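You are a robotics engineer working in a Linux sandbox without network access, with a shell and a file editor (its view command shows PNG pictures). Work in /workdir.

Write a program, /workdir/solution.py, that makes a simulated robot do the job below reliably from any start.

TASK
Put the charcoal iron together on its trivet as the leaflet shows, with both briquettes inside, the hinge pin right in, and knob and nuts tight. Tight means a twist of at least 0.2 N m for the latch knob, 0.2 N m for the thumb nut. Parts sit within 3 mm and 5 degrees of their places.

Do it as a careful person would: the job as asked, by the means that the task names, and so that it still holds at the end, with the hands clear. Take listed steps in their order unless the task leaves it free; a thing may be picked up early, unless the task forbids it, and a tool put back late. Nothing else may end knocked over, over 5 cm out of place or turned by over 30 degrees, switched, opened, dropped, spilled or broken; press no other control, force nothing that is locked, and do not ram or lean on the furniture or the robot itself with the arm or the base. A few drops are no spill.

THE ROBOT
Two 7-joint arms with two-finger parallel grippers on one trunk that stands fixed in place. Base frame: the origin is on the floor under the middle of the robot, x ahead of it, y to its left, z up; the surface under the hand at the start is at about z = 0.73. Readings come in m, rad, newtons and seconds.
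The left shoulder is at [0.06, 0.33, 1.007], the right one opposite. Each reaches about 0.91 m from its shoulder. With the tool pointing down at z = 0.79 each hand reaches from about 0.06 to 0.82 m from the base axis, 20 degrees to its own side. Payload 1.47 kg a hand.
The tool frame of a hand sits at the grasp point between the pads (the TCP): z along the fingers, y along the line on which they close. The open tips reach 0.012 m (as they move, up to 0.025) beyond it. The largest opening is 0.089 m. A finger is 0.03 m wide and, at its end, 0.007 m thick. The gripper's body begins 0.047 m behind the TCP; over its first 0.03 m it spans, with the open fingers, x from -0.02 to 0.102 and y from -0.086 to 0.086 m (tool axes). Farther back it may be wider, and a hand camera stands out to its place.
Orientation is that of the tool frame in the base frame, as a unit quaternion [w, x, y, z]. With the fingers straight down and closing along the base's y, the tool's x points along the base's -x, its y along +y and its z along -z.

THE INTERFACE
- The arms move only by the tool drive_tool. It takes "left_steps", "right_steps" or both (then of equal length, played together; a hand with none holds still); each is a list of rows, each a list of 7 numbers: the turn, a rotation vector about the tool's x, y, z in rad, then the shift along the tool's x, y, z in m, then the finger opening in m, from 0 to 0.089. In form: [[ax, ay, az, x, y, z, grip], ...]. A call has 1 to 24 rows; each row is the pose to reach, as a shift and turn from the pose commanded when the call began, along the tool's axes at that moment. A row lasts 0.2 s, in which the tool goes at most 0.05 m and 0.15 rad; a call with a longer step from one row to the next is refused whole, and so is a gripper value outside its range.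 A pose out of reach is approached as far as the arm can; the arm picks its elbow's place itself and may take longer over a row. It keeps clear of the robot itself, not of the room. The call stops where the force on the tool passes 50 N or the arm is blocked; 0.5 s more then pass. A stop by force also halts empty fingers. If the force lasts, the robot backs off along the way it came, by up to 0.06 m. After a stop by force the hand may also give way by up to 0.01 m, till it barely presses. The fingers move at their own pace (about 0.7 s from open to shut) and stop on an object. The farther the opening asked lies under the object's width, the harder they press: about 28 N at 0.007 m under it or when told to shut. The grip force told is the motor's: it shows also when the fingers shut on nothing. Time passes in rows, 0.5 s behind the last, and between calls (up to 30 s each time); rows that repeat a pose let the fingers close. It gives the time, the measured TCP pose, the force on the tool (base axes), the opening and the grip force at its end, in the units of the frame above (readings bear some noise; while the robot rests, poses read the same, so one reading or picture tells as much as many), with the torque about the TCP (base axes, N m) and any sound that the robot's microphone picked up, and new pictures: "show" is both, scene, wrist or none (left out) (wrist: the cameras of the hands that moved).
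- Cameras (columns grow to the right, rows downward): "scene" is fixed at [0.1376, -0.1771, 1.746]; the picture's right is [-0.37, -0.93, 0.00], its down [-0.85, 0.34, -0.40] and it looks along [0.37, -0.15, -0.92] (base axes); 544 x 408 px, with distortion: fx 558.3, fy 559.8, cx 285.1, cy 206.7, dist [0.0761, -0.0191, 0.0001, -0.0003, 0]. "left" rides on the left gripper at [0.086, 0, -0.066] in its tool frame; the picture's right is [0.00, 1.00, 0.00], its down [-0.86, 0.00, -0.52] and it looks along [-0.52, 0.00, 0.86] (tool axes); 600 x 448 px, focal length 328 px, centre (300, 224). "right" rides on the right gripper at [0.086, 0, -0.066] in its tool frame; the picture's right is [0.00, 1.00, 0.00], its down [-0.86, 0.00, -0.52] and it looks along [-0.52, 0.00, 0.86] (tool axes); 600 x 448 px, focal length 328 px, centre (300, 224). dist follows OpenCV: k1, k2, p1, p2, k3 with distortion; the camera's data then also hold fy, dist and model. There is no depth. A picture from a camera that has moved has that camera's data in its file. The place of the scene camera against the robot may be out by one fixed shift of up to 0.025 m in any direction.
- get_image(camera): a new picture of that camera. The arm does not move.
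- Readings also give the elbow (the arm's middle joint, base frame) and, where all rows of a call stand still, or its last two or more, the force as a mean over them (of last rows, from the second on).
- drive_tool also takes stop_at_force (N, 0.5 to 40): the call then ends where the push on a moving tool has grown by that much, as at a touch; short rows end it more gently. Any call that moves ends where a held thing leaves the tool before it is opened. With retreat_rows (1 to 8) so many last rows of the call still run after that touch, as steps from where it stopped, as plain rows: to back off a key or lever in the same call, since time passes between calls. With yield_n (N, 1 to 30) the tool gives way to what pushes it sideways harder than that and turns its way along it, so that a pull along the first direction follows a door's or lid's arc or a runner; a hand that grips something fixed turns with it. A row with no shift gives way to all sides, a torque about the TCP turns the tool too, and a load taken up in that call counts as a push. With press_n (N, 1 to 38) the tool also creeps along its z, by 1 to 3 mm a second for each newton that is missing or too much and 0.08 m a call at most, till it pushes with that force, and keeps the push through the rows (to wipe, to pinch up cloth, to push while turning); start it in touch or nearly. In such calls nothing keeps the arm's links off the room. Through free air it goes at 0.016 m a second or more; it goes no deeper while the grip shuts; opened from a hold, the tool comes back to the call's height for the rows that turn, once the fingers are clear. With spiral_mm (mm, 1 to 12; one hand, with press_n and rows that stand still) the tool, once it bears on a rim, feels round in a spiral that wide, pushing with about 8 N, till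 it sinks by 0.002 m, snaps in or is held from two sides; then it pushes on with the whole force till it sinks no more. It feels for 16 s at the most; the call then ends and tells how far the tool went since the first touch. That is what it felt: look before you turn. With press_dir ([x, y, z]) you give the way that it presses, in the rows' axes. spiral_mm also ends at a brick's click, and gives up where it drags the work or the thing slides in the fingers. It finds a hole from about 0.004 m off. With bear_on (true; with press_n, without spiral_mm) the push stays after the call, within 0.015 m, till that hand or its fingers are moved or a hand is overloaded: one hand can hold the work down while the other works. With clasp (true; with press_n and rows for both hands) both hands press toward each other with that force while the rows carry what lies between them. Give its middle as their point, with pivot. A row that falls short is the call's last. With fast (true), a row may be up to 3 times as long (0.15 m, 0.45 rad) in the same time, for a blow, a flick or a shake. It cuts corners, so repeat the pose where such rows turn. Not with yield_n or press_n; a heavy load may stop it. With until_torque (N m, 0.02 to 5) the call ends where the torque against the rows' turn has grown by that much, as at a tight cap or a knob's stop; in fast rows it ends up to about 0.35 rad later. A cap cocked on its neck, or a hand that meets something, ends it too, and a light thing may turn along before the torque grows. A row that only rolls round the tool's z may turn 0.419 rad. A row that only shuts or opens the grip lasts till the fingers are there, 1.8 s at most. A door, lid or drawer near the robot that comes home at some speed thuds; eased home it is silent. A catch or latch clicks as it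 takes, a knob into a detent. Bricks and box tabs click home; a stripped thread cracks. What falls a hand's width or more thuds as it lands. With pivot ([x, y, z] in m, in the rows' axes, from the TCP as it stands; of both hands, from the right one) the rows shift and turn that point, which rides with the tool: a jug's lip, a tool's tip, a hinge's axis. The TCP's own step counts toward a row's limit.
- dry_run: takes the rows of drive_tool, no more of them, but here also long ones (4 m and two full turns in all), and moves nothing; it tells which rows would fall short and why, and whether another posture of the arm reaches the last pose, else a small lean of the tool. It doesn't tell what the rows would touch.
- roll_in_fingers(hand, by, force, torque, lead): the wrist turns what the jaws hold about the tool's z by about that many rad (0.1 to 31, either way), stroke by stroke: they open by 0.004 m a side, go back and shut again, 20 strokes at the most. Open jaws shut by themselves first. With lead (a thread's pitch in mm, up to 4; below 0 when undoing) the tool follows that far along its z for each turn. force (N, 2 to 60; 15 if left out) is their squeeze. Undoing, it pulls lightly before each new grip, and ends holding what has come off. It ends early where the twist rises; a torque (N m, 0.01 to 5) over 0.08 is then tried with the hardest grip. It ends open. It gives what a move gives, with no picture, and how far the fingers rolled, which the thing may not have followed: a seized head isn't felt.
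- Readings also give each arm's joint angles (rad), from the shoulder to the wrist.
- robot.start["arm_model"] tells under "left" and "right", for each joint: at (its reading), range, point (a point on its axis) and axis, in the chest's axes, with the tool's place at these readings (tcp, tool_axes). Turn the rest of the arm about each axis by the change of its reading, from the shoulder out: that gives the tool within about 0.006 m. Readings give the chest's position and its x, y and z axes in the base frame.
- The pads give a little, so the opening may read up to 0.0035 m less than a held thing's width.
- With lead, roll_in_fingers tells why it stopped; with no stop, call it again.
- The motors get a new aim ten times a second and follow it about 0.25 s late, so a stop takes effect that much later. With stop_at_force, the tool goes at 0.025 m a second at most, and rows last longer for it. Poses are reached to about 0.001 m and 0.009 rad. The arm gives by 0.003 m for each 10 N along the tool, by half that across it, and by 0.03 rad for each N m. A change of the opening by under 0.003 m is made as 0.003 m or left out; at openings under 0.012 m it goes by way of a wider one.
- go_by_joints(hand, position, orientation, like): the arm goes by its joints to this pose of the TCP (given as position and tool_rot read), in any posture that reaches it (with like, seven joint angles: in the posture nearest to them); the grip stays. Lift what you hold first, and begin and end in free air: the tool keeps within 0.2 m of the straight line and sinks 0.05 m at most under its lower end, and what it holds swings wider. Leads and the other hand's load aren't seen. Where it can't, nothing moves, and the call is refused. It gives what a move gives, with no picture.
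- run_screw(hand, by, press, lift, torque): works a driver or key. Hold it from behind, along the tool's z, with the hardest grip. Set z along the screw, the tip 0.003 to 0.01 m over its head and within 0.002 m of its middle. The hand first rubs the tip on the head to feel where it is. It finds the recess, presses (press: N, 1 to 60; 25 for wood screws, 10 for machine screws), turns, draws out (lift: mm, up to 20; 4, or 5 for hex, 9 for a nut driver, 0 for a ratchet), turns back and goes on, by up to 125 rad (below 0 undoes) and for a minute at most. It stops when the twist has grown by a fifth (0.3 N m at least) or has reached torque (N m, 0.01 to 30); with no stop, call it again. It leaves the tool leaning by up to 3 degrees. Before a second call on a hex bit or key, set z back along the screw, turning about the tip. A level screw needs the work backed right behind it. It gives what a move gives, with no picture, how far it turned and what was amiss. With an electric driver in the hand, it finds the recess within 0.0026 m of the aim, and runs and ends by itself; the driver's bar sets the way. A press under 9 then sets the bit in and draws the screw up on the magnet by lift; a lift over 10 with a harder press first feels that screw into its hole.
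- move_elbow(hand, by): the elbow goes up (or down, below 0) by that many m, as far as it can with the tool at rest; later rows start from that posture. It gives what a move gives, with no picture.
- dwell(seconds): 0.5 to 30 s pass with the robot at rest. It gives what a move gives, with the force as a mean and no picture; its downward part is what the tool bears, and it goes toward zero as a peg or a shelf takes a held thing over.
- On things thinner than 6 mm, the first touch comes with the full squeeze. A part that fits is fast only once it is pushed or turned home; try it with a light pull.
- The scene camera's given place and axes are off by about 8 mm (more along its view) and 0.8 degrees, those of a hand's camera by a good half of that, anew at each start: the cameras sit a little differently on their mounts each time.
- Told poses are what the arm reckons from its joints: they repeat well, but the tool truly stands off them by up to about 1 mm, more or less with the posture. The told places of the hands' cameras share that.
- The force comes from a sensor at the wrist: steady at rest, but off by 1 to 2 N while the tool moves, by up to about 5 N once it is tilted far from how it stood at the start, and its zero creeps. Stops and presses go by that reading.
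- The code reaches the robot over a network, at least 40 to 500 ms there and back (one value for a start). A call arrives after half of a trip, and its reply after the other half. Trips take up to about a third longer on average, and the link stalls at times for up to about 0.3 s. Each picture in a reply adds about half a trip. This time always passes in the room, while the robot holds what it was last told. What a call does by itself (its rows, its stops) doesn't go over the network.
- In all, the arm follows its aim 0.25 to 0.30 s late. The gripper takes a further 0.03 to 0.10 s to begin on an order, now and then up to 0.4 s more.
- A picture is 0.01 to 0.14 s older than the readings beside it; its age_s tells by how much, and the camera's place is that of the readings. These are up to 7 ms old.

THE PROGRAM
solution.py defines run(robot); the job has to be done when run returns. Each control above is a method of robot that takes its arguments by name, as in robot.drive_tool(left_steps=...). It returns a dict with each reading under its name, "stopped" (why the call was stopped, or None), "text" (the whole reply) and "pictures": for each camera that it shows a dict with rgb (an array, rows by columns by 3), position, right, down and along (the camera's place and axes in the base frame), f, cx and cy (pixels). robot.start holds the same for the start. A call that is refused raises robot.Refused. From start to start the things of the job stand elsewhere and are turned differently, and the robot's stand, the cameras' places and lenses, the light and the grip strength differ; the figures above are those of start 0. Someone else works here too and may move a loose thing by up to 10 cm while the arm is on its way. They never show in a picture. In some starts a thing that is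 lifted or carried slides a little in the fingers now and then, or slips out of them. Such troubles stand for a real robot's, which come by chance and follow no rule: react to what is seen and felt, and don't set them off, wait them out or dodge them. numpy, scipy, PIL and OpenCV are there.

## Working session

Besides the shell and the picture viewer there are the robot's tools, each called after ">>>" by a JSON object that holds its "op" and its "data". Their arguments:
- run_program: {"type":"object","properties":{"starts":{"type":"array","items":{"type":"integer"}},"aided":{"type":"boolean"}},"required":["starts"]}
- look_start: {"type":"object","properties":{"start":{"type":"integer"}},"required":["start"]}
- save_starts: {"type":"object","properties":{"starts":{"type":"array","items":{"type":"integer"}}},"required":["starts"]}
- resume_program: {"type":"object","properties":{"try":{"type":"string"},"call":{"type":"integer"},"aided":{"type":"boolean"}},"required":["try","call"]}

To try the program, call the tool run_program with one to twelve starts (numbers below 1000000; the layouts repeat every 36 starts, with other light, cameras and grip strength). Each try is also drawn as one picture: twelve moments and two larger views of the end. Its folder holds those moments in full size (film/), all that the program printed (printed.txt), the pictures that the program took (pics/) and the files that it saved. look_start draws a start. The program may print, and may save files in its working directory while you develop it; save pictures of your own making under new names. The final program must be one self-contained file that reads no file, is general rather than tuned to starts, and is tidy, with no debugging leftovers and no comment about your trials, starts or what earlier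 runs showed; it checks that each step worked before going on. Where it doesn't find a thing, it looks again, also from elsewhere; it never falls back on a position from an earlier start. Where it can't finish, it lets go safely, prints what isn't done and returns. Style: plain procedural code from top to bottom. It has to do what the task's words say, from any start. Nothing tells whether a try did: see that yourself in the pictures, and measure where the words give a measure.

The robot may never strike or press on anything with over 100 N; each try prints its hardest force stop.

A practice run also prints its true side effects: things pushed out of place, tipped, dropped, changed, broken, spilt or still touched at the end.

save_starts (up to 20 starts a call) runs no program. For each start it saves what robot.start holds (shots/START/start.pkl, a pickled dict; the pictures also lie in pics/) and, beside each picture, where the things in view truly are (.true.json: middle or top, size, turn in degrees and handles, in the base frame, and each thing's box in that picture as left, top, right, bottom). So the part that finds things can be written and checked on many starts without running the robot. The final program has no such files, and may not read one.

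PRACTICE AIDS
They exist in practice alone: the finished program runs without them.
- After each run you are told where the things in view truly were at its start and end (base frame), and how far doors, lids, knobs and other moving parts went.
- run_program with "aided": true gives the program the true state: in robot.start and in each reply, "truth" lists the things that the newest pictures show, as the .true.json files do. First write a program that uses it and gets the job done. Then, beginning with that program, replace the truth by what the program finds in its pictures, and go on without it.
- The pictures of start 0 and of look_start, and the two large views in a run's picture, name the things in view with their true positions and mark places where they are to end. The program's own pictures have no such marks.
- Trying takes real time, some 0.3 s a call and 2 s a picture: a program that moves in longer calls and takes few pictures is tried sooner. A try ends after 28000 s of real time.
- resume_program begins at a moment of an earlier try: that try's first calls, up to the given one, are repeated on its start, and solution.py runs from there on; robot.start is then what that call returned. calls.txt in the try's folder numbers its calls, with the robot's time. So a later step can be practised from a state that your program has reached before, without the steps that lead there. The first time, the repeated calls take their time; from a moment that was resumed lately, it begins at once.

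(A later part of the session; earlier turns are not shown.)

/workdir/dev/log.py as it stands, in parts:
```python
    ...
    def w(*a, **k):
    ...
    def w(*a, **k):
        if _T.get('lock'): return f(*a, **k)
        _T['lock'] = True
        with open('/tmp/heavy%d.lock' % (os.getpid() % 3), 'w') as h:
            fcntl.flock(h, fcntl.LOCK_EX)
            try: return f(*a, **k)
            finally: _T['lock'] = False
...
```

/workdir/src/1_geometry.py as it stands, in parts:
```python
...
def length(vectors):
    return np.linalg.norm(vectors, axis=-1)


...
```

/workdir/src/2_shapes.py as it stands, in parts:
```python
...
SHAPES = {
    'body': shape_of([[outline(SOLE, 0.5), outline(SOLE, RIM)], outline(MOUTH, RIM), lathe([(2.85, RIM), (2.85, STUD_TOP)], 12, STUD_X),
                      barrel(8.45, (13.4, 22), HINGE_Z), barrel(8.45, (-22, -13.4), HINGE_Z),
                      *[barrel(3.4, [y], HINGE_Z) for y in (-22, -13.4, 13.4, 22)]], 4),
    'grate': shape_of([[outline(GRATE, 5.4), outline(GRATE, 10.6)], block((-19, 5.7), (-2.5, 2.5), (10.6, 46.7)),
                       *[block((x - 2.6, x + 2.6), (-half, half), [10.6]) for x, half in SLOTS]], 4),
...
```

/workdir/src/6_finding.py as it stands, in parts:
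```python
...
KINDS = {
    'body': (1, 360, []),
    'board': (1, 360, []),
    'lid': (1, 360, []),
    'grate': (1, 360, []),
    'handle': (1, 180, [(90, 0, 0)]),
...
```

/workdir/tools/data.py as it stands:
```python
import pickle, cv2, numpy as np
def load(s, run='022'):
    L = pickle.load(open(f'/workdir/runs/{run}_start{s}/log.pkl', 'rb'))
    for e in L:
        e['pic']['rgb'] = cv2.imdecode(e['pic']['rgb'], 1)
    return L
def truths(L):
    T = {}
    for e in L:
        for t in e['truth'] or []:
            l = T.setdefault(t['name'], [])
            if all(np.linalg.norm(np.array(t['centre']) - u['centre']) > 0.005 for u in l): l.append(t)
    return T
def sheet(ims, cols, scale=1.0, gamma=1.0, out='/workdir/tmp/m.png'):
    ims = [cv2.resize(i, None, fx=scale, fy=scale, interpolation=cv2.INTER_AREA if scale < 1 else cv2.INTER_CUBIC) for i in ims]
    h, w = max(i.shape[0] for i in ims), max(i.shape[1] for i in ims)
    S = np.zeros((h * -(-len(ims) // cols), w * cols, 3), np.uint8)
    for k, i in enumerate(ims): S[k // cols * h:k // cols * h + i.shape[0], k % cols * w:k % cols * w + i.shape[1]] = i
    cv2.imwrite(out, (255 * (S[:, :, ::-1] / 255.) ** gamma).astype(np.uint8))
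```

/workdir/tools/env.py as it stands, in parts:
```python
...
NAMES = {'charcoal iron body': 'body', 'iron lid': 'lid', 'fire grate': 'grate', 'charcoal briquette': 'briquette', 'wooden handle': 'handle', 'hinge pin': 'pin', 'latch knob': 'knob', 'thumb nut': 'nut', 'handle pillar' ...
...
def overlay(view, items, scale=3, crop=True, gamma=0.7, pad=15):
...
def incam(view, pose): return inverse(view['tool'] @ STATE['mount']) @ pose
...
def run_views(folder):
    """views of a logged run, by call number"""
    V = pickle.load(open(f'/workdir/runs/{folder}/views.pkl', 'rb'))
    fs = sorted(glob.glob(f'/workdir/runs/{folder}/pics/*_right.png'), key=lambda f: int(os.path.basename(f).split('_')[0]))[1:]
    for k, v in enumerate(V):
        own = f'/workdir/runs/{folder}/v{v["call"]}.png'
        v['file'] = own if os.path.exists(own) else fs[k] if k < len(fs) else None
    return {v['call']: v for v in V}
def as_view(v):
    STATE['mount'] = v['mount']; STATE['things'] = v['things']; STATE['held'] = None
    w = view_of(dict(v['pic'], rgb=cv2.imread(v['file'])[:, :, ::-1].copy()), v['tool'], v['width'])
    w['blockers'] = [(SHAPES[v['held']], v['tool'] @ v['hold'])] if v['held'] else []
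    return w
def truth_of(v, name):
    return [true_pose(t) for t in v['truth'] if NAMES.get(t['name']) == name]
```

```bash
cd /workdir && cat tools/env.py tools/stock.py tools/plans.py tools/mont.py dev/kin.py tools/build.py tools/st.sh; ls runs; ls runs/025_start0; df -h . | tail -1; free -m
```

```text
import sys, pickle, time; sys.path.insert(0, '/workdir/tools')
from data import *
import glob
for f in sorted(glob.glob('/workdir/src/*.py')): exec(compile(open(f).read(), f, 'exec'))
np.set_printoptions(suppress=True, linewidth=170, precision=2)
NOMINAL = GIVEN_MOUNT; STATE['mount'] = NOMINAL.copy()
NAMES = {'charcoal iron body': 'body', 'iron lid': 'lid', 'fire grate': 'grate', 'charcoal briquette': 'briquette', 'wooden handle': 'handle', 'hinge pin': 'pin', 'latch knob': 'knob', 'thumb nut': 'nut', 'handle pillar': 'pillar'}
MID = dict(body=(87.5, 0, 44.5), lid=(87.5, 0, 53), grate=(0, 0, 24), briquette=(0, 0, 18), handle=(0, 0, 13), pin=(14.5, 0, 0), knob=(0, 0, 15.5), nut=(0, 0, 7), pillar=(0, 0, 28))
def true_pose(t):
    n = NAMES[t['name']]
    return moved(*(np.array(t['centre']) * 1000)) @ turned(z=t['yaw'] + dict(pin=90, knob=30).get(n, 0)) @ moved(*(-np.array(MID[n])))
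def mkview(e, camrot=True):
    tp, tR = e['pose']; T = np.eye(4); T[:3, :3] = tR; T[:3, 3] = np.array(tp) * 1000
    p = e['pic']
    if camrot: T[:3, :3] = np.array([p['right'], p['down'], p['along']]).T @ NOMINAL[:3, :3].T
    T = pose_of(T[:3, 3], turn_of(T))
    v = view_of(p, T, e['w'] * 1000); v['tag'] = e.get('tag'); v['blockers'] = []; return v
def overlay(view, items, scale=3, crop=True, gamma=0.7, pad=15):
    im = cv2.resize((255 * (view['rgb'] / 255.) ** gamma).astype(np.uint8), None, fx=scale, fy=scale, interpolation=cv2.INTER_CUBIC); allp = []
    for shape, cam in items:
        f, px, n = sighted(shape, view, cam); allp.append(px)
        for p in px: cv2.circle(im, tuple(np.rint(((p + 0.5) * scale - 0.5) * 4).astype(int)), 3, (0, 255, 0), -1, cv2.LINE_AA, 2)
    allp = np.vstack(allp)
    if crop and len(allp):
        a, b = np.maximum(allp.min(0) - pad, 0).astype(int) * scale, (allp.max(0) + pad).astype(int) * scale
        im = im[a[1]:b[1], a[0]:b[0]]
    return im
def incam(view, pose): return inverse(view['tool'] @ STATE['mount']) @ pose
import os, json
def run_views(folder):
    """views of a logged run, by call number"""
    V = pickle.load(open(f'/workdir/runs/{folder}/views.pkl', 'rb'))
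    fs = sorted(glob.glob(f'/workdir/runs/{folder}/pics/*_right.png'), key=lambda f: int(os.path.basename(f).split('_')[0]))[1:]
    for k, v in enumerate(V):
        own = f'/workdir/runs/{folder}/v{v["call"]}.png'
        v['file'] = own if os.path.exists(own) else fs[k] if k < len(fs) else None
    return {v['call']: v for v in V}
def as_view(v):
    STATE['mount'] = v['mount']; STATE['things'] = v['things']; STATE['held'] = None
    w = view_of(dict(v['pic'], rgb=cv2.imread(v['file'])[:, :, ::-1].copy()), v['tool'], v['width'])
    w['blockers'] = [(SHAPES[v['held']], v['tool'] @ v['hold'])] if v['held'] else []
    return w
def truth_of(v, name):
    return [true_pose(t) for t in v['truth'] if NAMES.get(t['name']) == name]
exec(open('/workdir/tools/env.py').read())
for s in map(int,sys.argv[1:]):
    L=load(s); T=truths(L); STATE.update(mount=GIVEN_MOUNT,things=[],held=None,table=730.0,clarity=0.8); V=[mkview(e,0) for e in L[:12]]
    t0=time.process_time(); calibrate_mount(V); find_body(V); calibrate_mount(V+[mkview(e,0) for e in L[12:15]],known(),()); take_stock(V); out=[]
    for t in STATE['things']:
        n=t['name']
        if n not in MID: continue
        tr=[u for k,ts in T.items() if NAMES.get(k)==n for u in ts]
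        u=min(tr,key=lambda u:length(np.array(u['centre'])*1000-apply(t['pose'],MID[n]))); d=length(np.array(u['centre'])*1000-apply(t['pose'],MID[n]))
        out.append(f"{n[:3]} {t['score']:.2f}"+(f"!{d:.0f}" if d>2.5 else '')+(f"/t{tilt_of(t['pose']):.0f}({u['tilt']})" if tilt_of(t['pose'])>0.5 or (u['tilt'] and n!='pin') else ''))
    print(s,len(STATE['things']),f"tab {STATE['table']:.1f} side {STATE['side']-T['charcoal iron body'][0]['centre'][1]*1000:.0f} {time.process_time()-t0:.0f}s",' '.join(out),flush=True)
    pickle.dump({k:STATE[k] for k in ('things','table','side','area','mount','table colour','clarity')},open(f'/workdir/tmp/stock{s}.pkl','wb'))
exec(open('/workdir/tools/env.py').read())
class R: start=pickle.load(open('shots/0/start.pkl','rb'))
for s in map(int,sys.argv[1:]):
    begin(R); STATE.update(pickle.load(open(f'tmp/stock{s}.pkl','rb'))); out=[]; t0=time.time()
    for step in STEPS:
        t=loose(step['name'])[0]
        try:
            g,h=plan_grip(t); tool=t['pose']@g; lean=-np.degrees(np.arctan2(h[0,2],-h[2,2])); G=GRIPS[t['name']]
            less=G['depth']-(finger_reach(G['width'])-apply(h,G['at'])[2]); c=crowding(tool,hand_hull(G['width'],G['wide']),[t])
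            out.append(f"{t['name'][:3]} y{yaw_of(tool)%360:.0f}"+(f" L{lean:.0f}" if abs(lean)>.5 else '')+(f" T{180-tilt_of(tool):.0f}" if tilt_of(tool)<179 else '')+(f" d-{less:.0f}" if less>.5 else '')+(' IND' if not ready_to_place(t['name'],h) else '')+(f' c{c:.1f}' if c>1 else ''))
        except Setback as e: out.append(t['name']+' NONE')
        t.update(placed=True,pose=thing_named(step['base'])['pose']@step['seat'])
    print(s,f'{time.time()-t0:.0f}s',', '.join(out),flush=True)
import sys, cv2, numpy as np, os
out=sys.argv[1]; cols=int(sys.argv[2]); sc=float(sys.argv[3]); fs=sys.argv[4:]
g=float(os.environ.get('G',1)); crop=os.environ.get('CROP')
ims=[cv2.imread(f) for f in fs]
if crop:
    a=[int(v) for v in crop.split(',')]; ims=[i[a[1]:a[3],a[0]:a[2]] for i in ims]
ims=[(255*(i/255.)**g).astype(np.uint8) for i in ims]
ims=[cv2.resize(i,None,fx=sc,fy=sc,interpolation=cv2.INTER_CUBIC if sc>1 else cv2.INTER_AREA) for i in ims]
h=max(i.shape[0] for i in ims); w=max(i.shape[1] for i in ims)
rows=(len(ims)+cols-1)//cols
M=np.zeros((rows*h,cols*w,3),np.uint8)
for k,i in enumerate(ims):
    r,c=divmod(k,cols); M[r*h:r*h+i.shape[0],c*w:c*w+i.shape[1]]=i
    cv2.putText(M,'/'.join(fs[k].replace('/pics','').split('/')[-2:]),(c*w+4,r*h+14),0,0.45,(0,255,255),1)
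cv2.imwrite(out,M)

def fk(h, q):
    m = S['model'][h]
    R, p = np.eye(3), np.zeros(3)
    pts, axes = [], []
    for a, c, d in zip(np.array(m['axis']), np.array(m['point']), np.asarray(q) - m['at']):
        pts.append(R @ c + p); axes.append(R @ a)
        Q = Rot.from_rotvec(a / np.linalg.norm(a) * d).as_matrix()
        p = p + R @ (c - Q @ c); R = R @ Q
    o = S['chest']
    return R @ m['tcp'] + p + o, R @ np.array(m['tool_axes']).T, np.array(pts) + o, np.array(axes)

def ik(h, p, R, q0):
    lim = np.array(S['model'][h]['range'])
    q = np.array(q0, float)
    for _ in range(120):
        t, T, pts, axes = fk(h, q)
        e = np.r_[p - t, 0.3 * Rot.from_matrix(R @ T.T).as_rotvec()]
        J = np.vstack([np.cross(axes, t - pts).T, 0.3 * axes.T])
        Ji = J.T @ np.linalg.inv(J @ J.T + 4e-4 * np.eye(6))
        pull = np.array([0, 0, -q[2], 0, -q[4], 0, 0]) * 0.2
        dq = Ji @ e + (np.eye(7) - np.linalg.pinv(J) @ J) @ pull
        q = np.clip(q + dq * min(1, 0.3 / (abs(dq).max() + 1e-9)), lim[:, 0] + 0.05, lim[:, 1] - 0.05)
        if np.linalg.norm(e) < 2e-4 and abs(dq).max() < 2e-3: break
    return q, np.linalg.norm(e)

def go(h, p, R):
    best = None
    for q7 in (-2, 0, 2):
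        o = np.array(p) - np.array(S['model'][h]['point'][0])
        az = np.arctan2(o[1], o[0]) * S['model'][h]['axis'][0][2]
        q, e = ik(h, np.array(p), R, [az, 0.1, 0, 1.5, 0, 1.4, q7])
        if best is None or e + 1e-4 * abs(q[6]) < best[0]: best = e + 1e-4 * abs(q[6]), q, e
    if best[2] > 2e-3: print('IK fails', p, best[2]); return None
    x, y, z, w = Rot.from_matrix(R).as_quat()
    try:
        return call('go_by_joints', hand=h, position=[float(v) for v in p], orientation=[w, x, y, z], like=[float(v) for v in best[1]])
    except S['robot'].Refused as e:
        print('refused', e)
import sys, glob
fs = sorted(glob.glob('/workdir/src/*.py')) + ['/workdir/dev/' + f + '.py' for f in sys.argv[1:]]
open('/workdir/solution.py', 'w').write(''.join(open(f).read() for f in fs))
compile(open('/workdir/solution.py').read(), 'solution.py', 'exec')
export OMP_NUM_THREADS=1 OPENBLAS_NUM_THREADS=1; (python3 tools/stock.py 0 1 2 3 4 5 > tmp/o1 2>&1 & python3 tools/stock.py 6 7 8 9 10 11 > tmp/o2 2>&1; wait); cat tmp/o1 tmp/o2
002_start1
003_start0
004_start0
005_start0
006_start0
007_start0
008_start0
009_start0
010_start0
011_start0
012_start0
013_start0
014_start0
015_start0
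016_start0
017_start0
018_start0
019_start0
020_start0
021_start0
022_start0
022_start1
022_start10
022_start11
022_start2
022_start3
022_start4
022_start5
022_start6
022_start7
022_start8
022_start9
023_start1
024_start0
025_start0
025_start1
025_start10
025_start11
025_start2
025_start3
025_start4
025_start5
025_start6
025_start7
025_start8
025_start9
calls.txt
film
film.png
moves.txt
pics
printed.txt
solution.py
state0.pkl
state1.pkl
state2.pkl
state3.pkl
trace.txt
views.pkl
/dev/vda        252G  2.7G   79G   4% /
               total        used        free      shared  buff/cache   available
Mem:            3984         346        3624          13         245        3638
Swap:              0           0           0
```

View /workdir/runs/024_start0/film.png

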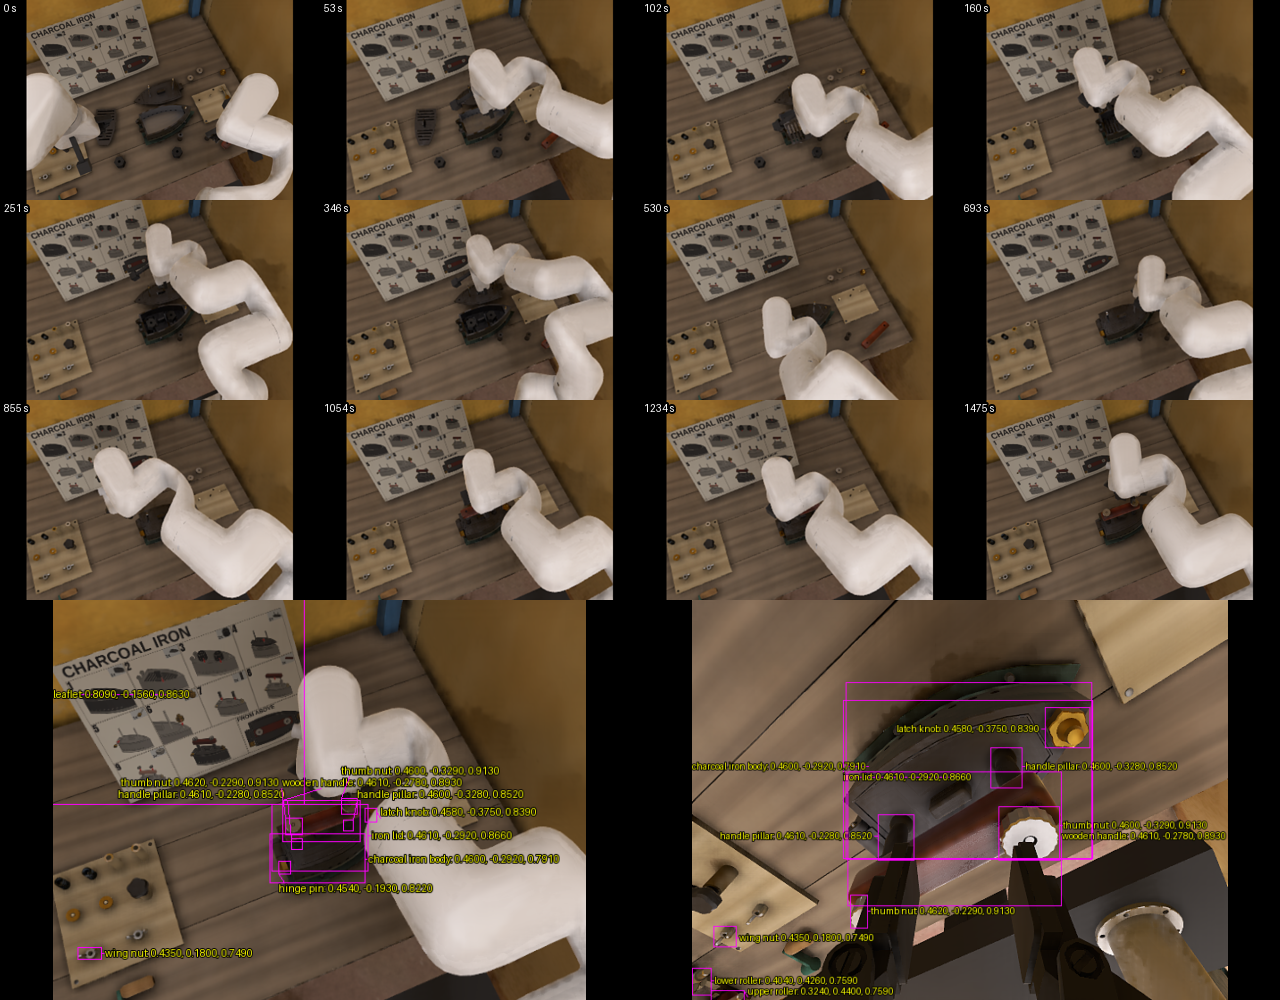

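```bash
cd /workdir && cut -c1-190 runs/024_start0/trace.txt | grep -v "sight \|sight_iron\|measure_hold" | head -120; python3 -c "
import pickle
s=pickle.load(open('shots/0/start.pkl','rb')); print(s.keys()); print(s['arm_model']['right'])"
```

```text
  33    62 take_stock -> table 729.0 side -652 clar 0.95 mount [-1.2 -2.3  2.7] [-0.2 -0.2  0.2]
      body [ 460.1 -204.4  746. ] y-90.0 t0.0 0.95
      trivet [ 460.1 -204.4  746. ] y-90.0 t0.0 0.00
      grate [538.  -68.8 729.3] y159.6 t0.0 0.90
      board [ 465.7 -514.2  728.8] y0.2 t0.0 0.87
      handle [ 314.9 -524.3  728.9] y111.4 t0.0 0.75
      lid [ 586.8 -402.4  729.4] y87.2 t0.0 0.62
      nut [ 607.  -466.8  729. ] y-0.4 t0.0 1.03
      briquette [380.6 -80.6 729.1] y48.8 t0.0 0.97
      nut [ 625.7 -518.   728.9] y2.4 t0.0 0.95
      briquette [ 334.4 -290.2  728.9] y30.5 t0.0 0.88
      pillar [ 345.6 -421.5  729. ] y1.4 t0.0 0.87
      pillar [ 383.1 -323.2  728.8] y-0.4 t0.0 0.78
      knob [ 579.5 -605.7  728.9] y21.5 t0.0 0.64
      pin [ 473.3 -569.3  744.1] y0.9 t0.0 0.63
  33    62 carry_out ==== 0 grate
  33    62 plan_grip -> grate tool [544.2 -71.1 779.9] y159.6 t0.0 hold [-6.6  0.  50.6] lean 0.0 side 0.0
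  44    92 pick_up -> w5.9 hold [-6.5  0.  51.2] lean 0.0 side 0.0
  58   120 work_in -> short 0.0 calls 4 moved [  0.1   0.  -64.1]
  60   123 feel -> 3.1 F [-0.2  0.1 -2.8]
  60   123 lower -> 0.1
  60   123 let_go F [-0.2  0.1 -2.8] T 0.0
  67   132 confirm -> err [-1.   0.1 -1. ] dy0.0 truetilt 0
  67   132 carry_out ==== 1 briquette
  67   132 plan_grip -> briquette tool [380.6 -80.6 774.5] y198.8 t0.0 hold [ 0.  -0.  45.4] lean 0.0 side -0.0
  78   151 pick_up -> w34.8 hold [ 0.5 -0.  45.4] lean 0.0 side 0.0
  91   176 work_in -> short 0.0 calls 3 moved [  0.2   0.1 -53.5]
  92   178 lower -> -1.5
  92   178 let_go F [-0.7  0.1  2.3] T -0.01
  99   187 confirm -> err [-1.1  1.9 -1. ] dy0.1 truetilt 0
  99   187 carry_out ==== 2 briquette
  99   187 plan_grip -> briquette tool [ 334.4 -290.2  774.4] y180.5 t0.0 hold [ 0.  -0.  45.4] lean 0.0 side -0.0
 110   206 pick_up -> w34.3 hold [-0.8 -0.  45.7] lean 0.0 side 0.0
 123   230 work_in -> short 0.0 calls 3 moved [  1.1   0.7 -51.8]
 125   233 feel -> 3.2 F [-0.4  0.4 -0.3]
 125   233 lower -> 0.2
 125   233 let_go F [-0.4  0.4 -0.3] T -0.01
 131   242 confirm -> err [-1.   0.2 -1.2] dy0.1 truetilt 0
 131   242 carry_out ==== 3 lid
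 131   242 plan_grip -> lid tool [ 590.5 -326.6  768.3] y267.2 t0.0 hold [-75.9   0.   38.9] lean 0.0 side -0.0
 136   251 search ('lid',)
 150   271 plan_grip -> lid tool [ 590.3 -326.5  768.1] y267.2 t0.0 hold [-75.9   0.   38.9] lean 0.0 side -0.0
 155   281 search ('lid',)
 169   302 plan_grip -> lid tool [ 590.5 -326.8  768.3] y267.2 t0.0 hold [-75.9   0.   38.9] lean 0.0 side -0.0
 174   312 search ('lid',)
 188   332 plan_grip -> lid tool [ 590.8 -326.9  768.2] y267.2 t0.0 hold [-75.9   0.   38.9] lean 0.0 side -0.0
 199   354 pick_up -> w12.1 hold [-75.    0.   38.7] lean 0.0 side 0.0
 201   356 STOPPED stopped in row 4 (right hand): the held thing left the tool; the commanded pose is now the measured one slip_on/find_hole/hover/travel/glide
 201   356 search ('lid',)
 214   375 plan_grip -> lid tool [ 604.5 -326.5  768. ] y264.5 t0.0 hold [-75.9   0.   38.9] lean 0.0 side -0.0
 225   397 pick_up -> w12.1 hold [-75.5   0.   38.5] lean 0.0 side 0.0
 247   434 work_in -> short 0.0 calls 11 moved [ 0.2 -1.5 -7.3]
 255   447 work_in -> short 0.0 calls 8 moved [ -0.4   0.1 -10.3]
 257   449 feel -> 4.7 F [-0.7 -0.2 -5.4]
 257   449 lower -> 1.7
 257   449 let_go F [-0.7 -0.2 -5.4] T 0.0
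 264   458 confirm -> err [-0.8  0.6 -1.3] dy0.1 truetilt 0
 264   458 carry_out ==== 4 pin
 264   458 plan_grip -> pin tool [ 452.3 -569.6  765.6] y180.9 t0.0 hold [21.  -0.  21.5] lean 0.0 side -0.0
 275   478 pick_up -> w18.0 hold [20.8 -0.  21.9] lean 0.0 side 0.0
 293   510 work_in -> short 0.0 calls 9 moved [29.1  0.5  0.1]
 308   537 confirm -> err [-0.7  0.4 -1.5] dy0.0 truetilt 91
 308   537 carry_out ==== 5 knob
 308   537 plan_grip -> knob tool [ 581.2 -603.6  758.6] y231.5 t8.0 hold [ 1.4  0.  29.8] lean 8.0 side -0.0
 319   558 pick_up -> w26.4 hold [ 1.2  0.  29.4] lean 8.0 side 0.0
 320   559 set_down start
 321   561 STOPPED stopped in row 6 (right hand): the held thing left the tool; the commanded pose is now the measured one fetch/set_down/travel/glide
 321   561 set_down SETBACK it slipped out of the fingers
 321   561 search ('knob',)
 334   580 plan_grip -> knob tool [ 668.1 -478.6  756.8] y62.5 t0.0 hold [ 0.   0.  27.9] lean 0.0 side 0.0
 345   603 pick_up -> w26.4 hold [ 0.2  0.  28.3] lean 0.0 side 0.0
 357   623 work_in -> short 0.0 calls 2 moved [-0.4 -0.1 -7. ]
 359   627 feel -> 2.9 F [-1.4 -0.2 -0.1]
 470   817 let_go F [-0.1 -0.1  0.8] T 0.3
 477   826 confirm -> err [1.  0.9 0.1] dy8.9 truetilt 0
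 477   826 carry_out ==== 6 pillar
 477   826 plan_grip -> pillar tool [ 345.6 -421.5  790. ] y166.4 t0.0 hold [ 0. -0. 61.] lean 0.0 side -0.0
 488   848 pick_up -> w18.0 hold [-0.6  0.  61.1] lean 0.0 side 0.0
 500   867 work_in -> short 0.0 calls 3 moved [ 0.1 -0.1 -7.5]
 516   898 work_in -> short 0.0 calls 16 moved [  0.5   0.5 -88.7]
 518   901 feel -> 3.2 F [-0.5 -0.4  0.3]
 518   901 lower -> 0.2
 518   901 let_go F [-0.5 -0.4  0.3] T -0.02
 525   909 confirm -> err [ 0.  -0.1 -0.9] dy-0.2 truetilt 0
 525   909 carry_out ==== 7 pillar
 525   909 plan_grip -> pillar tool [ 381.3 -324.2  789.7] y209.6 t8.0 hold [-6.4 -0.  60.6] lean -8.0 side -0.0
 536   929 pick_up -> w16.7 hold [-7.  0. 61.] lean -8.0 side 0.0
 548   948 work_in -> short 0.0 calls 3 moved [-0.4  0.1 -7.8]
 579   990 work_in -> short 54.0 calls 31 moved [ -0.4  -0.4 -36.7]
 585  1002 feel -> 43.2 F [ 3.1 -1.8 -1.5]
 585  1002 lower -> 40.2
 585  1002 let_go F [ 3.1 -1.8 -1.5] T -0.02
 592  1010 confirm -> err [-0.1  0.4 -1.1] dy-0.2 truetilt 0
 592  1010 carry_out ==== 8 handle
 592  1010 plan_grip -> handle tool [ 314.9 -524.3  760.7] y111.4 t0.0 hold [ 0.   0.  31.8] lean 0.0 side 0.0
 603  1030 pick_up -> w27.9 hold [ 0.1  0.  31.2] lean 0.0 side 0.0
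 615  1050 work_in -> short 0.0 calls 3 moved [-0.3 -0.1 -7.5]
 623  1064 work_in -> short 0.0 calls 8 moved [  0.1  -0.4 -33.1]
 625  1068 feel -> 2.4 F [-1.   0.2  0.8]
 625  1068 lower -> -0.6
 625  1068 let_go F [-1.   0.2  0.8] T -0.04
 632  1076 confirm -> err [ 0.  -0.1 -0.8] dy-0.3 truetilt 0
 632  1076 carry_out ==== 9 nut
 632  1076 plan_grip -> nut tool [ 607.  -466.8  756.9] y89.6 t0.0 hold [ 0.  -0.  27.9] lean 0.0 side -0.0
 643  1096 pick_up -> w26.0 hold [ 0.  0. 28.] lean 0.0 side 0.0
 657  1121 work_in -> short 0.0 calls 5 moved [-0.5 -0.4 -5.9]
 659  1126 feel -> 2.9 F [-0.2  0.7  0.4]
 728  1265 let_go F [-3.1  6.7  0.6] T 0.28
 734  1273 confirm -> err [-2.  -0.  -0.8] dy-0.4 truetilt 0
 734  1273 carry_out ==== 10 nut
 734  1273 plan_grip -> nut tool [ 625.7 -518.   756.7] y62.4 t0.0 hold [ 0.  -0.  27.9] lean 0.0 side -0.0
 745  1295 pick_up -> w26.4 hold [-0.6  0.  27.6] lean 0.0 side 0.0
 757  1317 work_in -> short 0.0 calls 2 moved [-0.   0.2 -6.4]
 759  1322 feel -> 2.9 F [-0.7  0.3  0.7]
 835  1466 let_go F [-1.1  0.1  0.5] T 0.22
 841  1474 confirm -> err [ 0.2  0.2 -1. ] dy0.4 truetilt 0
 841  1474 END cpu 40
dict_keys(['stopped', 'text', 'time', 'left_position', 'left_tool_rot', 'left_contact_force', 'left_ft_torque', 'left_grip_width', 'left_gripper_force', 'left_joint angles', 'left_elbow', 'right_position', 'right_tool_rot', 'right_contact_force', 'right_ft_torque', 'right_grip_width', 'right_gripper_force', 'right_joint angles', 'right_elbow', 'chest position', 'chest axes', 'pictures', 'arm_model'])
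{'at': [-0.9053, -0.91595, 0.34523, 2.58309, 0.27349, 1.4495, 2.41746], 'range': [[-3.05433, 3.05433], [-2.02458, 2.05949], [-3.05433, 3.05433], [-0.05236, 3.15905], [-3.05433, 3.05433], [-1.65806, 3.10669], [-3.05433, 3.05433]], 'point': [[0.06, -0.33, 0.0], [0.06, -0.33, 0.0], [-0.0835, -0.1472, 0.1784], [-0.0509, -0.1599, 0.2176], [0.2245, -0.3753, 0.2503], [0.2245, -0.3753, 0.2503], [0.2814, -0.4257, 0.1533]], 'axis': [[0.0, 0.0, 1.0], [0.7867, 0.6174, 0.0], [-0.4897, 0.624, 0.609], [0.613, 0.7431, -0.2684], [0.7438, -0.6573, -0.1209], [0.6622, 0.7493, -0.0003], [-0.0001, -0.0003, -1.0]], 'slides': [False, False, False, False, False, False, False], 'tcp': [0.2814, -0.4257, 0.0035], 'tool_axes': [[-1.0, -0.0004, 0.0001], [-0.0004, 1.0, -0.0003], [-0.0001, -0.0003, -1.0]]}
```

```bash
cd /workdir && for s in 0 1 2 3 4 5 6 7 8 9 10 11; do echo "-- $s"; grep -E "SETBACK|STOPPED|search" runs/025_start$s/trace.txt | cut -c1-150 | awk '!/confirm/' | head -7; done; cat runs/025_start6/printed.txt | tail -5; head -5 runs/025_start6/calls.txt | cut -c1-200
```

```text
-- 0
 236   413 STOPPED stopped in row 2 (right hand): the held thing left the tool; the commanded pose is now the measured one close_lid/find_hole/hover/t
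 236   413 search ('lid',)
 299   510 search SETBACK it isn't to be seen
 299   510 search ('lid',)
 343   587 STOPPED stopped in row 5 (right hand): the arm was blocked; the commanded pose is now the measured one fetch/search/scan/glide
 343   587 search SETBACK stopped in row 5 (right hand): the arm was blocked; the commanded pose is now the measured one
 343   587 search ('lid',)
-- 1
-- 2
 200   359 STOPPED stopped in row 1 (right hand): the held thing left the tool; the commanded pose is now the measured one fetch/take_view
 200   359 search ('lid',)
 214   378 search -> lid [ 673.1 -136.5  728.9] y-104.1 t0.0 s0.65
-- 3
-- 4
 284   464 feel SETBACK it slipped out of the fingers
 284   464 search ('lid',)
 348   564 search SETBACK it isn't to be seen
 348   564 search ('lid',)
 373   612 STOPPED stopped in row 5 (right hand): the arm was blocked; the commanded pose is now the measured one fetch/search/scan/glide
 373   612 search SETBACK stopped in row 5 (right hand): the arm was blocked; the commanded pose is now the measured one
 373   612 search ('lid',)
-- 5
-- 6
  75   156 sight SETBACK it isn't where it was
 109   214 search ('briquette',)
 123   234 search -> briquette [ 323.5 -123.   729.3] y60.8 t0.0 s1.07
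-- 7
-- 8
  81   157 STOPPED stopped in row 5 (right hand): the held thing left the tool; the commanded pose is now the measured one lay_inside/hover/travel/gli
  99   184 pick_up SETBACK the hand met something
 133   243 search ('briquette',)
 147   262 search -> briquette [400.5 -90.5 745.7] y91.4 t89.6 s0.86
 147   262 plan_grip SETBACK there is no way to grip it
 147   262 plan_grip SETBACK there is no way to grip it
 147   262 plan_grip SETBACK there is no way to grip it
-- 9
 351   538 STOPPED stopped in row 2 (right hand): the held thing left the tool; the commanded pose is now the measured one close_lid/find_hole/hover/t
 351   538 search ('lid',)
 414   631 search SETBACK it isn't to be seen
 414   631 search ('lid',)
 453   697 STOPPED stopped in row 6 (right hand): the arm was blocked; the commanded pose is now the measured one fetch/search/scan/travel/glide
 453   697 search SETBACK stopped in row 6 (right hand): the arm was blocked; the commanded pose is now the measured one
-- 10
-- 11
lid: it doesn't sit in its place
lid: it doesn't sit in its place
lid: it doesn't sit in its place
lid: it doesn't sit in its place
not done: lid, pin, knob, pillar, pillar, handle, nut, nut
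1 3.9 s drive_tool
2 8.7 s drive_tool
3 11.1 s drive_tool
4 12.3 s drive_tool
5 13.3 s drive_tool
```

```bash
cd /workdir && cat > tmp/q.py <<'E'
exec(open('/workdir/tools/env.py').read())
for s in range(12):
    V=pickle.load(open(f'runs/025_start{s}/views.pkl','rb')); seen=[]; out=[]
    for v in V:
        for t in v['truth'] or []:
            c=np.array(t['centre'])*1000
            old=[o for o in seen if o[0]==t['name']]
            if not any(length(o[1]-c)<4 for o in old):
                n=NAMES.get(t['name'])
                if n and len(old)>=KINDS[n][0] and c[2]<800 and not (v['held']==n) and not any(x[0]==n and length(x[1]-c)<10 for x in out):
                    out.append((n,c,v['call']))
                if c[2]<800 and v['held']!=n: seen.append((t['name'],c))
    print(s,[(n,c.astype(int).tolist(),k) for n,c,k in out])
E
python3 tmp/q.py; grep -n -B3 -A3 "sight SETBACK" runs/025_start6/trace.txt | cut -c1-150
```

```text
0 [('grate', [461, -285, 783], 69), ('briquette', [460, -236, 788], 111), ('briquette', [460, -319, 788], 153)]
1 [('grate', [511, -235, 783], 70), ('briquette', [510, -187, 788], 104), ('briquette', [512, -270, 788], 138)]
2 [('grate', [510, -235, 783], 71), ('briquette', [620, -40, 748], 105), ('briquette', [510, -187, 788], 155), ('briquette', [512, -270, 788], 190)]
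3 [('grate', [460, -235, 783], 71), ('briquette', [461, -188, 788], 105), ('briquette', [461, -270, 788], 139)]
4 [('grate', [510, -235, 783], 69), ('briquette', [511, -186, 788], 111), ('briquette', [510, -269, 788], 170)]
5 [('grate', [610, -236, 783], 70), ('briquette', [611, -187, 788], 112), ('briquette', [609, -269, 788], 146)]
6 [('grate', [461, -285, 783], 70), ('briquette', [323, -124, 748], 75), ('briquette', [461, -237, 788], 113), ('briquette', [460, -320, 788], 160)]
7 [('grate', [561, -336, 783], 69), ('briquette', [561, -288, 788], 111), ('briquette', [561, -369, 788], 145)]
8 [('grate', [511, -285, 783], 69), ('briquette', [418, -88, 747], 83), ('briquette', [431, -126, 748], 83), ('briquette', [510, -238, 788], 137)]
9 [('grate', [511, -284, 783], 69), ('briquette', [510, -237, 788], 104), ('briquette', [511, -319, 788], 138)]
10 [('grate', [411, -335, 783], 69), ('briquette', [411, -370, 788], 137), ('briquette', [411, -288, 788], 137)]
11 [('grate', [611, -236, 783], 71), ('briquette', [610, -186, 788], 114), ('briquette', [611, -270, 788], 148)]
34-  67   142 plan_grip -> briquette tool [320.5 -41.  774.5] y208.9 t0.0 hold [ 0.  -0.  45.4] lean 0.0 side -0.0
35-  70   148 sight -> [320.3 -40.6 729.2] y58.8 t0.0 s0.86 err [ 0.3  1.4 -0.8] dy0.8 truetilt 0
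36-  73   151 sight -> [320.3 -40.8 729.1] y58.9 t0.0 s0.78 err [ 0.3  1.2 -0.9] dy0.9 truetilt 0
37:  75   156 sight SETBACK it isn't where it was
38-  75   156 plan_grip -> briquette tool [ 312.9 -177.2  774.2] y224.7 t0.0 hold [ 0.   0.  45.4] lean 0.0 side -0.0
39-  78   160 sight -> [ 312.9 -176.   731.4] y14.3 t1.9 s0.98 err [0.2 2.5 1.4] dy0.3 truetilt 0
40-  81   164 sight -> [ 313.  -176.7  729.1] y14.3 t0.0 s0.88 err [ 0.   1.3 -0.9] dy0.3 truetilt 0
```

```bash
cd /workdir && for s in 0 1 2 3 4 5 6 7 8 9 10 11; do echo "$s: $(grep -o 'clar [0-9.]*' runs/025_start$s/trace.txt) $(grep sight_iron runs/025_start$s/trace.txt | head -8 | grep -o ' s[01]\.[0-9]*' | tr -d '\n') | $(grep ' lower ' runs/025_start$s/trace.txt | head -4| awk '{printf "%s ", $NF}')"; done; grep sight_iron runs/024_start0/trace.txt | cut -c1-130; sed -n '/==== 1/,/==== 2/p' runs/025_start2/trace.txt | cut -c1-150
```

```text
0: clar 0.94  s0.86 s0.79 s1.00 s1.00 s1.08 s1.04 s0.98 s0.97 | 0.3 0.3 0.1 0.3 
1: clar 1.00  s0.85 s0.81 s1.14 s1.09 s1.03 s1.01 s0.94 s0.86 | 0.7 -0.7 -1.0 -0.1 
2: clar 0.97  s1.07 s0.97 s0.98 s0.90 s1.03 s1.08 s1.07 s1.08 | 0.3 0.7 -1.2 0.4 
3: clar 1.00  s1.25 s1.23 s1.19 s1.21 s1.18 s1.19 s0.95 s0.95 | 0.8 -1.1 -0.8 0.3 
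4: clar 1.00  s1.19 s1.11 s1.29 s1.23 s1.28 s1.21 s1.12 s1.01 | 0.2 0.4 4.8 0.2 
5: clar 1.00  s1.18 s1.11 s1.19 s1.21 s1.26 s1.25 s1.02 s1.08 | 0.6 -0.2 0.3 1.5 
6: clar 1.00  s1.10 s1.03 s1.21 s1.21 s1.07 s1.04 s1.49 s1.49 | 0.6 -0.7 -0.6 1.1 
7: clar 1.00  s1.24 s1.18 s1.26 s1.24 s1.24 s1.20 s1.15 s1.12 | 0.1 -1.0 -0.4 0.2 
8: clar 1.00  s1.08 s0.93 s1.18 s1.21 | 0.3 -0.6 
9: clar 0.83  s0.95 s0.88 s0.97 s0.99 s0.91 s0.93 s0.83 s0.85 | 0.2 -0.1 -0.2 0.3 
10: clar 0.95  s1.01 s0.90 s1.09 s1.07 s1.05 s1.04 s0.94 s0.93 | 0.6 -1.0 -0.8 0.2 
11: clar 0.71  s0.83 s0.83 s0.86 s0.85 s0.85 s0.86 s0.82 s0.78 | 0.5 0.5 -0.6 0.7 
  50   103 sight_iron -> body [ 460.  -204.5  746. ] y-90.0 t0.0 s0.95 err [ 0.   1.  -0.5] dy0.0 truetilt 0
  53   106 sight_iron -> body [ 459.9 -204.5  746. ] y-90.0 t0.0 s0.89 err [ 0.   1.  -0.5] dy0.0 truetilt 0
  84   161 sight_iron -> body [ 459.9 -203.9  745.9] y-89.9 t0.0 s1.00 err [ 0.1  1.5 -0.6] dy0.1 truetilt 0
  87   165 sight_iron -> body [ 459.9 -204.   746. ] y-89.9 t0.0 s0.98 err [-0.   1.4 -0.6] dy0.1 truetilt 0
 116   215 sight_iron -> body [ 459.8 -203.8  745.8] y-90.0 t0.0 s0.94 err [-0.1  1.7 -0.7] dy0.0 truetilt 0
 119   219 sight_iron -> body [ 459.8 -203.8  745.9] y-89.9 t0.0 s0.92 err [-0.   1.7 -0.7] dy0.1 truetilt 0
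 232   409 sight_iron -> body [ 460.1 -203.9  745.7] y-89.9 t0.0 s1.19 err [ 0.2  1.6 -0.8] dy0.1 truetilt 0
 236   414 sight_iron -> body [ 460.1 -203.9  745.7] y-89.9 t0.0 s1.19 err [ 0.2  1.6 -0.8] dy0.1 truetilt 0
 281   488 sight_iron -> body [ 459.3 -204.6  745.5] y-90.0 t0.0 s0.39 err [-0.7  0.9 -1. ] dy0.0 truetilt 0
 284   492 sight_iron -> body [ 459.3 -204.6  745.2] y-90.0 t0.0 s0.38 err [-0.7  0.9 -1.3] dy0.0 truetilt 0
 351   612 sight_iron -> body [ 460.3 -203.9  746.6] y-90.1 t0.0 s0.36 err [0.1 0.6 0.1] dy-0.1 truetilt 0
 355   618 sight_iron -> body [ 460.2 -204.   746.7] y-90.1 t0.0 s0.38 err [0.1 0.4 0.1] dy-0.1 truetilt 0
 494   856 sight_iron -> lid [ 460.3 -204.1  812.3] y-90.3 t0.0 s0.47 err [-0.2  0.4 -0.7] dy-0.3 truetilt 0
 497   860 sight_iron -> lid [ 460.1 -204.1  812.1] y-90.2 t0.0 s0.49 err [-0.2  0.4 -0.9] dy-0.2 truetilt 0
 542   938 sight_iron -> lid [ 460.3 -203.6  812.1] y-90.2 t0.0 s0.49 err [ 0.   0.9 -0.9] dy-0.2 truetilt 0
 545   941 sight_iron -> lid [ 460.3 -203.6  811.9] y-90.2 t0.0 s0.46 err [-0.   0.9 -1.1] dy-0.2 truetilt 0
 609  1040 sight_iron -> lid [ 460.6 -203.1  812.2] y-90.3 t0.0 s0.31 err [ 0.1  1.4 -0.9] dy-0.3 truetilt 0
 612  1043 sight_iron -> lid [ 460.5 -203.   812.2] y-90.3 t0.0 s0.35 err [-0.1  1.4 -0.9] dy-0.3 truetilt 0
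 649  1107 sight_iron -> lid [ 460.  -204.   812.2] y-90.3 t0.0 s0.30 err [-0.5  0.5 -0.8] dy-0.3 truetilt 0
 652  1111 sight_iron -> lid [ 460.2 -204.   812.2] y-90.4 t0.0 s0.30 err [-0.5  0.5 -0.8] dy-0.4 truetilt 0
 752  1308 sight_iron -> lid [ 461.5 -203.7  812. ] y-90.6 t0.0 s0.24 err [-0.3  0.8 -1. ] dy0.4 truetilt 0
 755  1312 sight_iron -> lid [ 461.5 -203.7  812.1] y-90.6 t0.0 s0.20 err [-0.4  0.7 -1. ] dy0.4 truetilt 0
  68   137 carry_out ==== 1 briquette
  68   137 plan_grip -> briquette tool [ 361.3 -157.7  774.8] y210.4 t0.0 hold [ 0.  -0.  45.4] lean 0.0 side -0.0
  71   144 sight -> [ 360.7 -157.7  730.6] y60.8 t2.9 s0.97 err [0.2 1.1 0.6] dy-0.2 truetilt 0
  74   147 sight -> [ 360.7 -158.   728.5] y60.9 t0.0 s0.72 err [-0.3  0.  -1.5] dy-0.1 truetilt 0
  76   152 sight -> [ 360.4 -158.2  728.6] y60.8 t2.4 s0.66 err [-0.   0.3 -1.4] dy-0.2 truetilt 0
  80   159 pick_up -> w34.3 hold [-0.1 -0.  46. ] lean 0.0 side 0.0
  81   160 measure_hold -> [-0.6  0.1 47.6] lean 4.2 side 0.0 s0.66 err [-1.5 -1.3 -3.4] dy-0.1 truetilt 0
  86   169 measure_hold -> [-0.7  0.1 47.6] lean 4.1 side 0.0 s0.51 err [-1.9  1.6 -3.1] dy0.1 truetilt 2
  86   169 sight_iron -> body [ 509.4 -154.4  745.6] y-90.0 t0.0 s0.98 err [-0.6  1.1 -0.9] dy0.0 truetilt 0
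  89   173 sight_iron -> body [ 509.4 -154.3  745.5] y-89.9 t0.0 s0.90 err [-0.5  1.2 -1. ] dy0.1 truetilt 0
  89   173 measure_hold -> [ 1.1  0.1 46.6] lean 5.0 side 0.0 s0.47 err [-0.7  0.6 -2.9] dy0.2 truetilt 2
  94   179 measure_hold -> [ 1.   0.1 46.7] lean 5.1 side 0.0 s0.61 err [-0.3  1.1 -2.6] dy0.2 truetilt 3
  94   179 sight_iron -> body [ 509.5 -154.3  745.6] y-90.0 t0.0 s1.03 err [-0.4  1.2 -0.9] dy0.0 truetilt 0
  95   181 measure_hold -> [ 1.   0.1 46.7] lean 5.0 side 0.0 s0.51 err [-0.3  1.1 -2.6] dy0.2 truetilt 3
  95   181 set_down start
 100   192 feel -> 6.2 F [ 0.  -0.1  0.4]
 100   192 let_go F [ 0.  -0.1  0.4] T 0.0
 102   195 plan_grip -> briquette tool [619.3 -39.4 774.1] y240.0 t0.0 hold [ 0.   0.  45.4] lean 0.0 side 0.0
 105   202 sight -> [620.1 -40.2 730. ] y-30.7 t2.6 s0.85 err [0.2 0.6 0. ] dy-0.7 truetilt 0
 108   205 sight -> [620.1 -40.5 728.8] y-31.1 t0.0 s0.70 err [ 0.1 -0.5 -1.2] dy-1.1 truetilt 0
 110   210 sight -> [620.1 -40.4 728.8] y-30.9 t0.0 s0.46 err [ 0.1 -0.4 -1.2] dy-0.9 truetilt 0
 114   218 pick_up -> w34.8 hold [-0.1  0.  45.6] lean 0.0 side 0.0
 115   218 measure_hold -> [-1.4  0.1 48. ] lean 1.5 side -0.0 s0.62 err [-1.1 -1.5 -3.2] dy0.2 truetilt 0
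 120   228 measure_hold -> [-1.2  0.1 48. ] lean 1.4 side -0.0 s0.46 err [-1.3  1.2 -3.3] dy0.2 truetilt 2
 120   228 sight_iron -> body [ 509.6 -154.4  745.5] y-90.0 t0.0 s1.08 err [-0.3  1.1 -1.1] dy0.0 truetilt 0
 123   232 sight_iron -> body [ 509.6 -154.4  745.5] y-90.0 t0.0 s1.07 err [-0.4  1.1 -1. ] dy0.0 truetilt 0
 123   232 measure_hold -> [-1.2  0.1 52.2] lean 1.6 side -0.0 s0.37 err [-1.2  1.5 -3.7] dy0.1 truetilt 1
 128   238 measure_hold -> [-1.4  0.1 52.2] lean 1.5 side -0.0 s0.45 err [-1.2  2.2 -4.1] dy-0.3 truetilt 1
 128   238 sight_iron -> body [ 509.7 -154.5  745.2] y-90.0 t0.0 s1.08 err [-0.4  1.  -1.3] dy-0.0 truetilt 0
 131   242 sight_iron -> body [ 509.7 -154.4  745.2] y-90.0 t0.0 s1.05 err [-0.3  1.1 -1.3] dy-0.0 truetilt 0
 131   242 measure_hold -> [ 1.2  0.2 50.8] lean 3.0 side -0.0 s0.50 err [-0.  -0.4 -2.1] dy-0.0 truetilt 1
 136   249 measure_hold -> [ 1.1  0.1 50.8] lean 3.1 side -0.0 s0.58 err [-0.2  0.5 -2.4] dy0.1 truetilt 3
 136   249 sight_iron -> body [ 509.2 -154.2  745.3] y-89.9 t0.0 s1.10 err [-0.6  1.2 -1.2] dy0.1 truetilt 0
 139   253 sight_iron -> body [ 509.3 -154.2  745.3] y-89.9 t0.0 s1.03 err [-0.5  1.3 -1.3] dy0.1 truetilt 0
 139   253 measure_hold -> [ 1.1  0.1 50.8] lean 3.1 side -0.0 s0.48 err [-0.4  0.7 -2.4] dy0.1 truetilt 3
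 143   262 work_in -> short 0.0 calls 3 moved [  0.5  -0.2 -51.4]
 145   265 feel -> 3.7 F [ 0.3 -0.2  0.1]
 145   265 lower -> 0.7
 145   265 let_go F [ 0.3 -0.2  0.1] T 0.0
 151   275 feel -> 7.2 F [-0.3 -0.2  0.5]
 152   276 confirm -> 2.2
 152   276 carry_out ==== 2 briquette
```

```bash
cd /workdir && cat > tmp/q.py <<'E'
exec(open('/workdir/tools/env.py').read())
ims=[]
for run,calls in (('025_start2',(81,115)),('025_start4',None),('025_start6',None)):
    V=run_views(run)
    ks=calls or [k for k,v in V.items() if v['held']=='briquette' and 'fetch' in v['stack']][:1]
    for k in ks:
        v=V[k]; w=as_view(v); w['blockers']=[]
        P=min(truth_of(v,'briquette'),key=lambda P:length(P[:3,3]-w['tool'][:3,3]))
        im=overlay(w,[(SHAPES['briquette'],incam(w,w['tool']@v['hold']))],3,gamma=0.55)
        ims.append(cv2.resize(im,(480,int(480*im.shape[0]/im.shape[1]))))
h=max(i.shape[0] for i in ims)
cv2.imwrite('tmp/m.png',np.hstack([np.pad(i,((0,h-i.shape[0]),(0,0),(0,0))) for i in ims])[:,:,::-1])
E
python3 tmp/q.py
```

```text
(no output)
```

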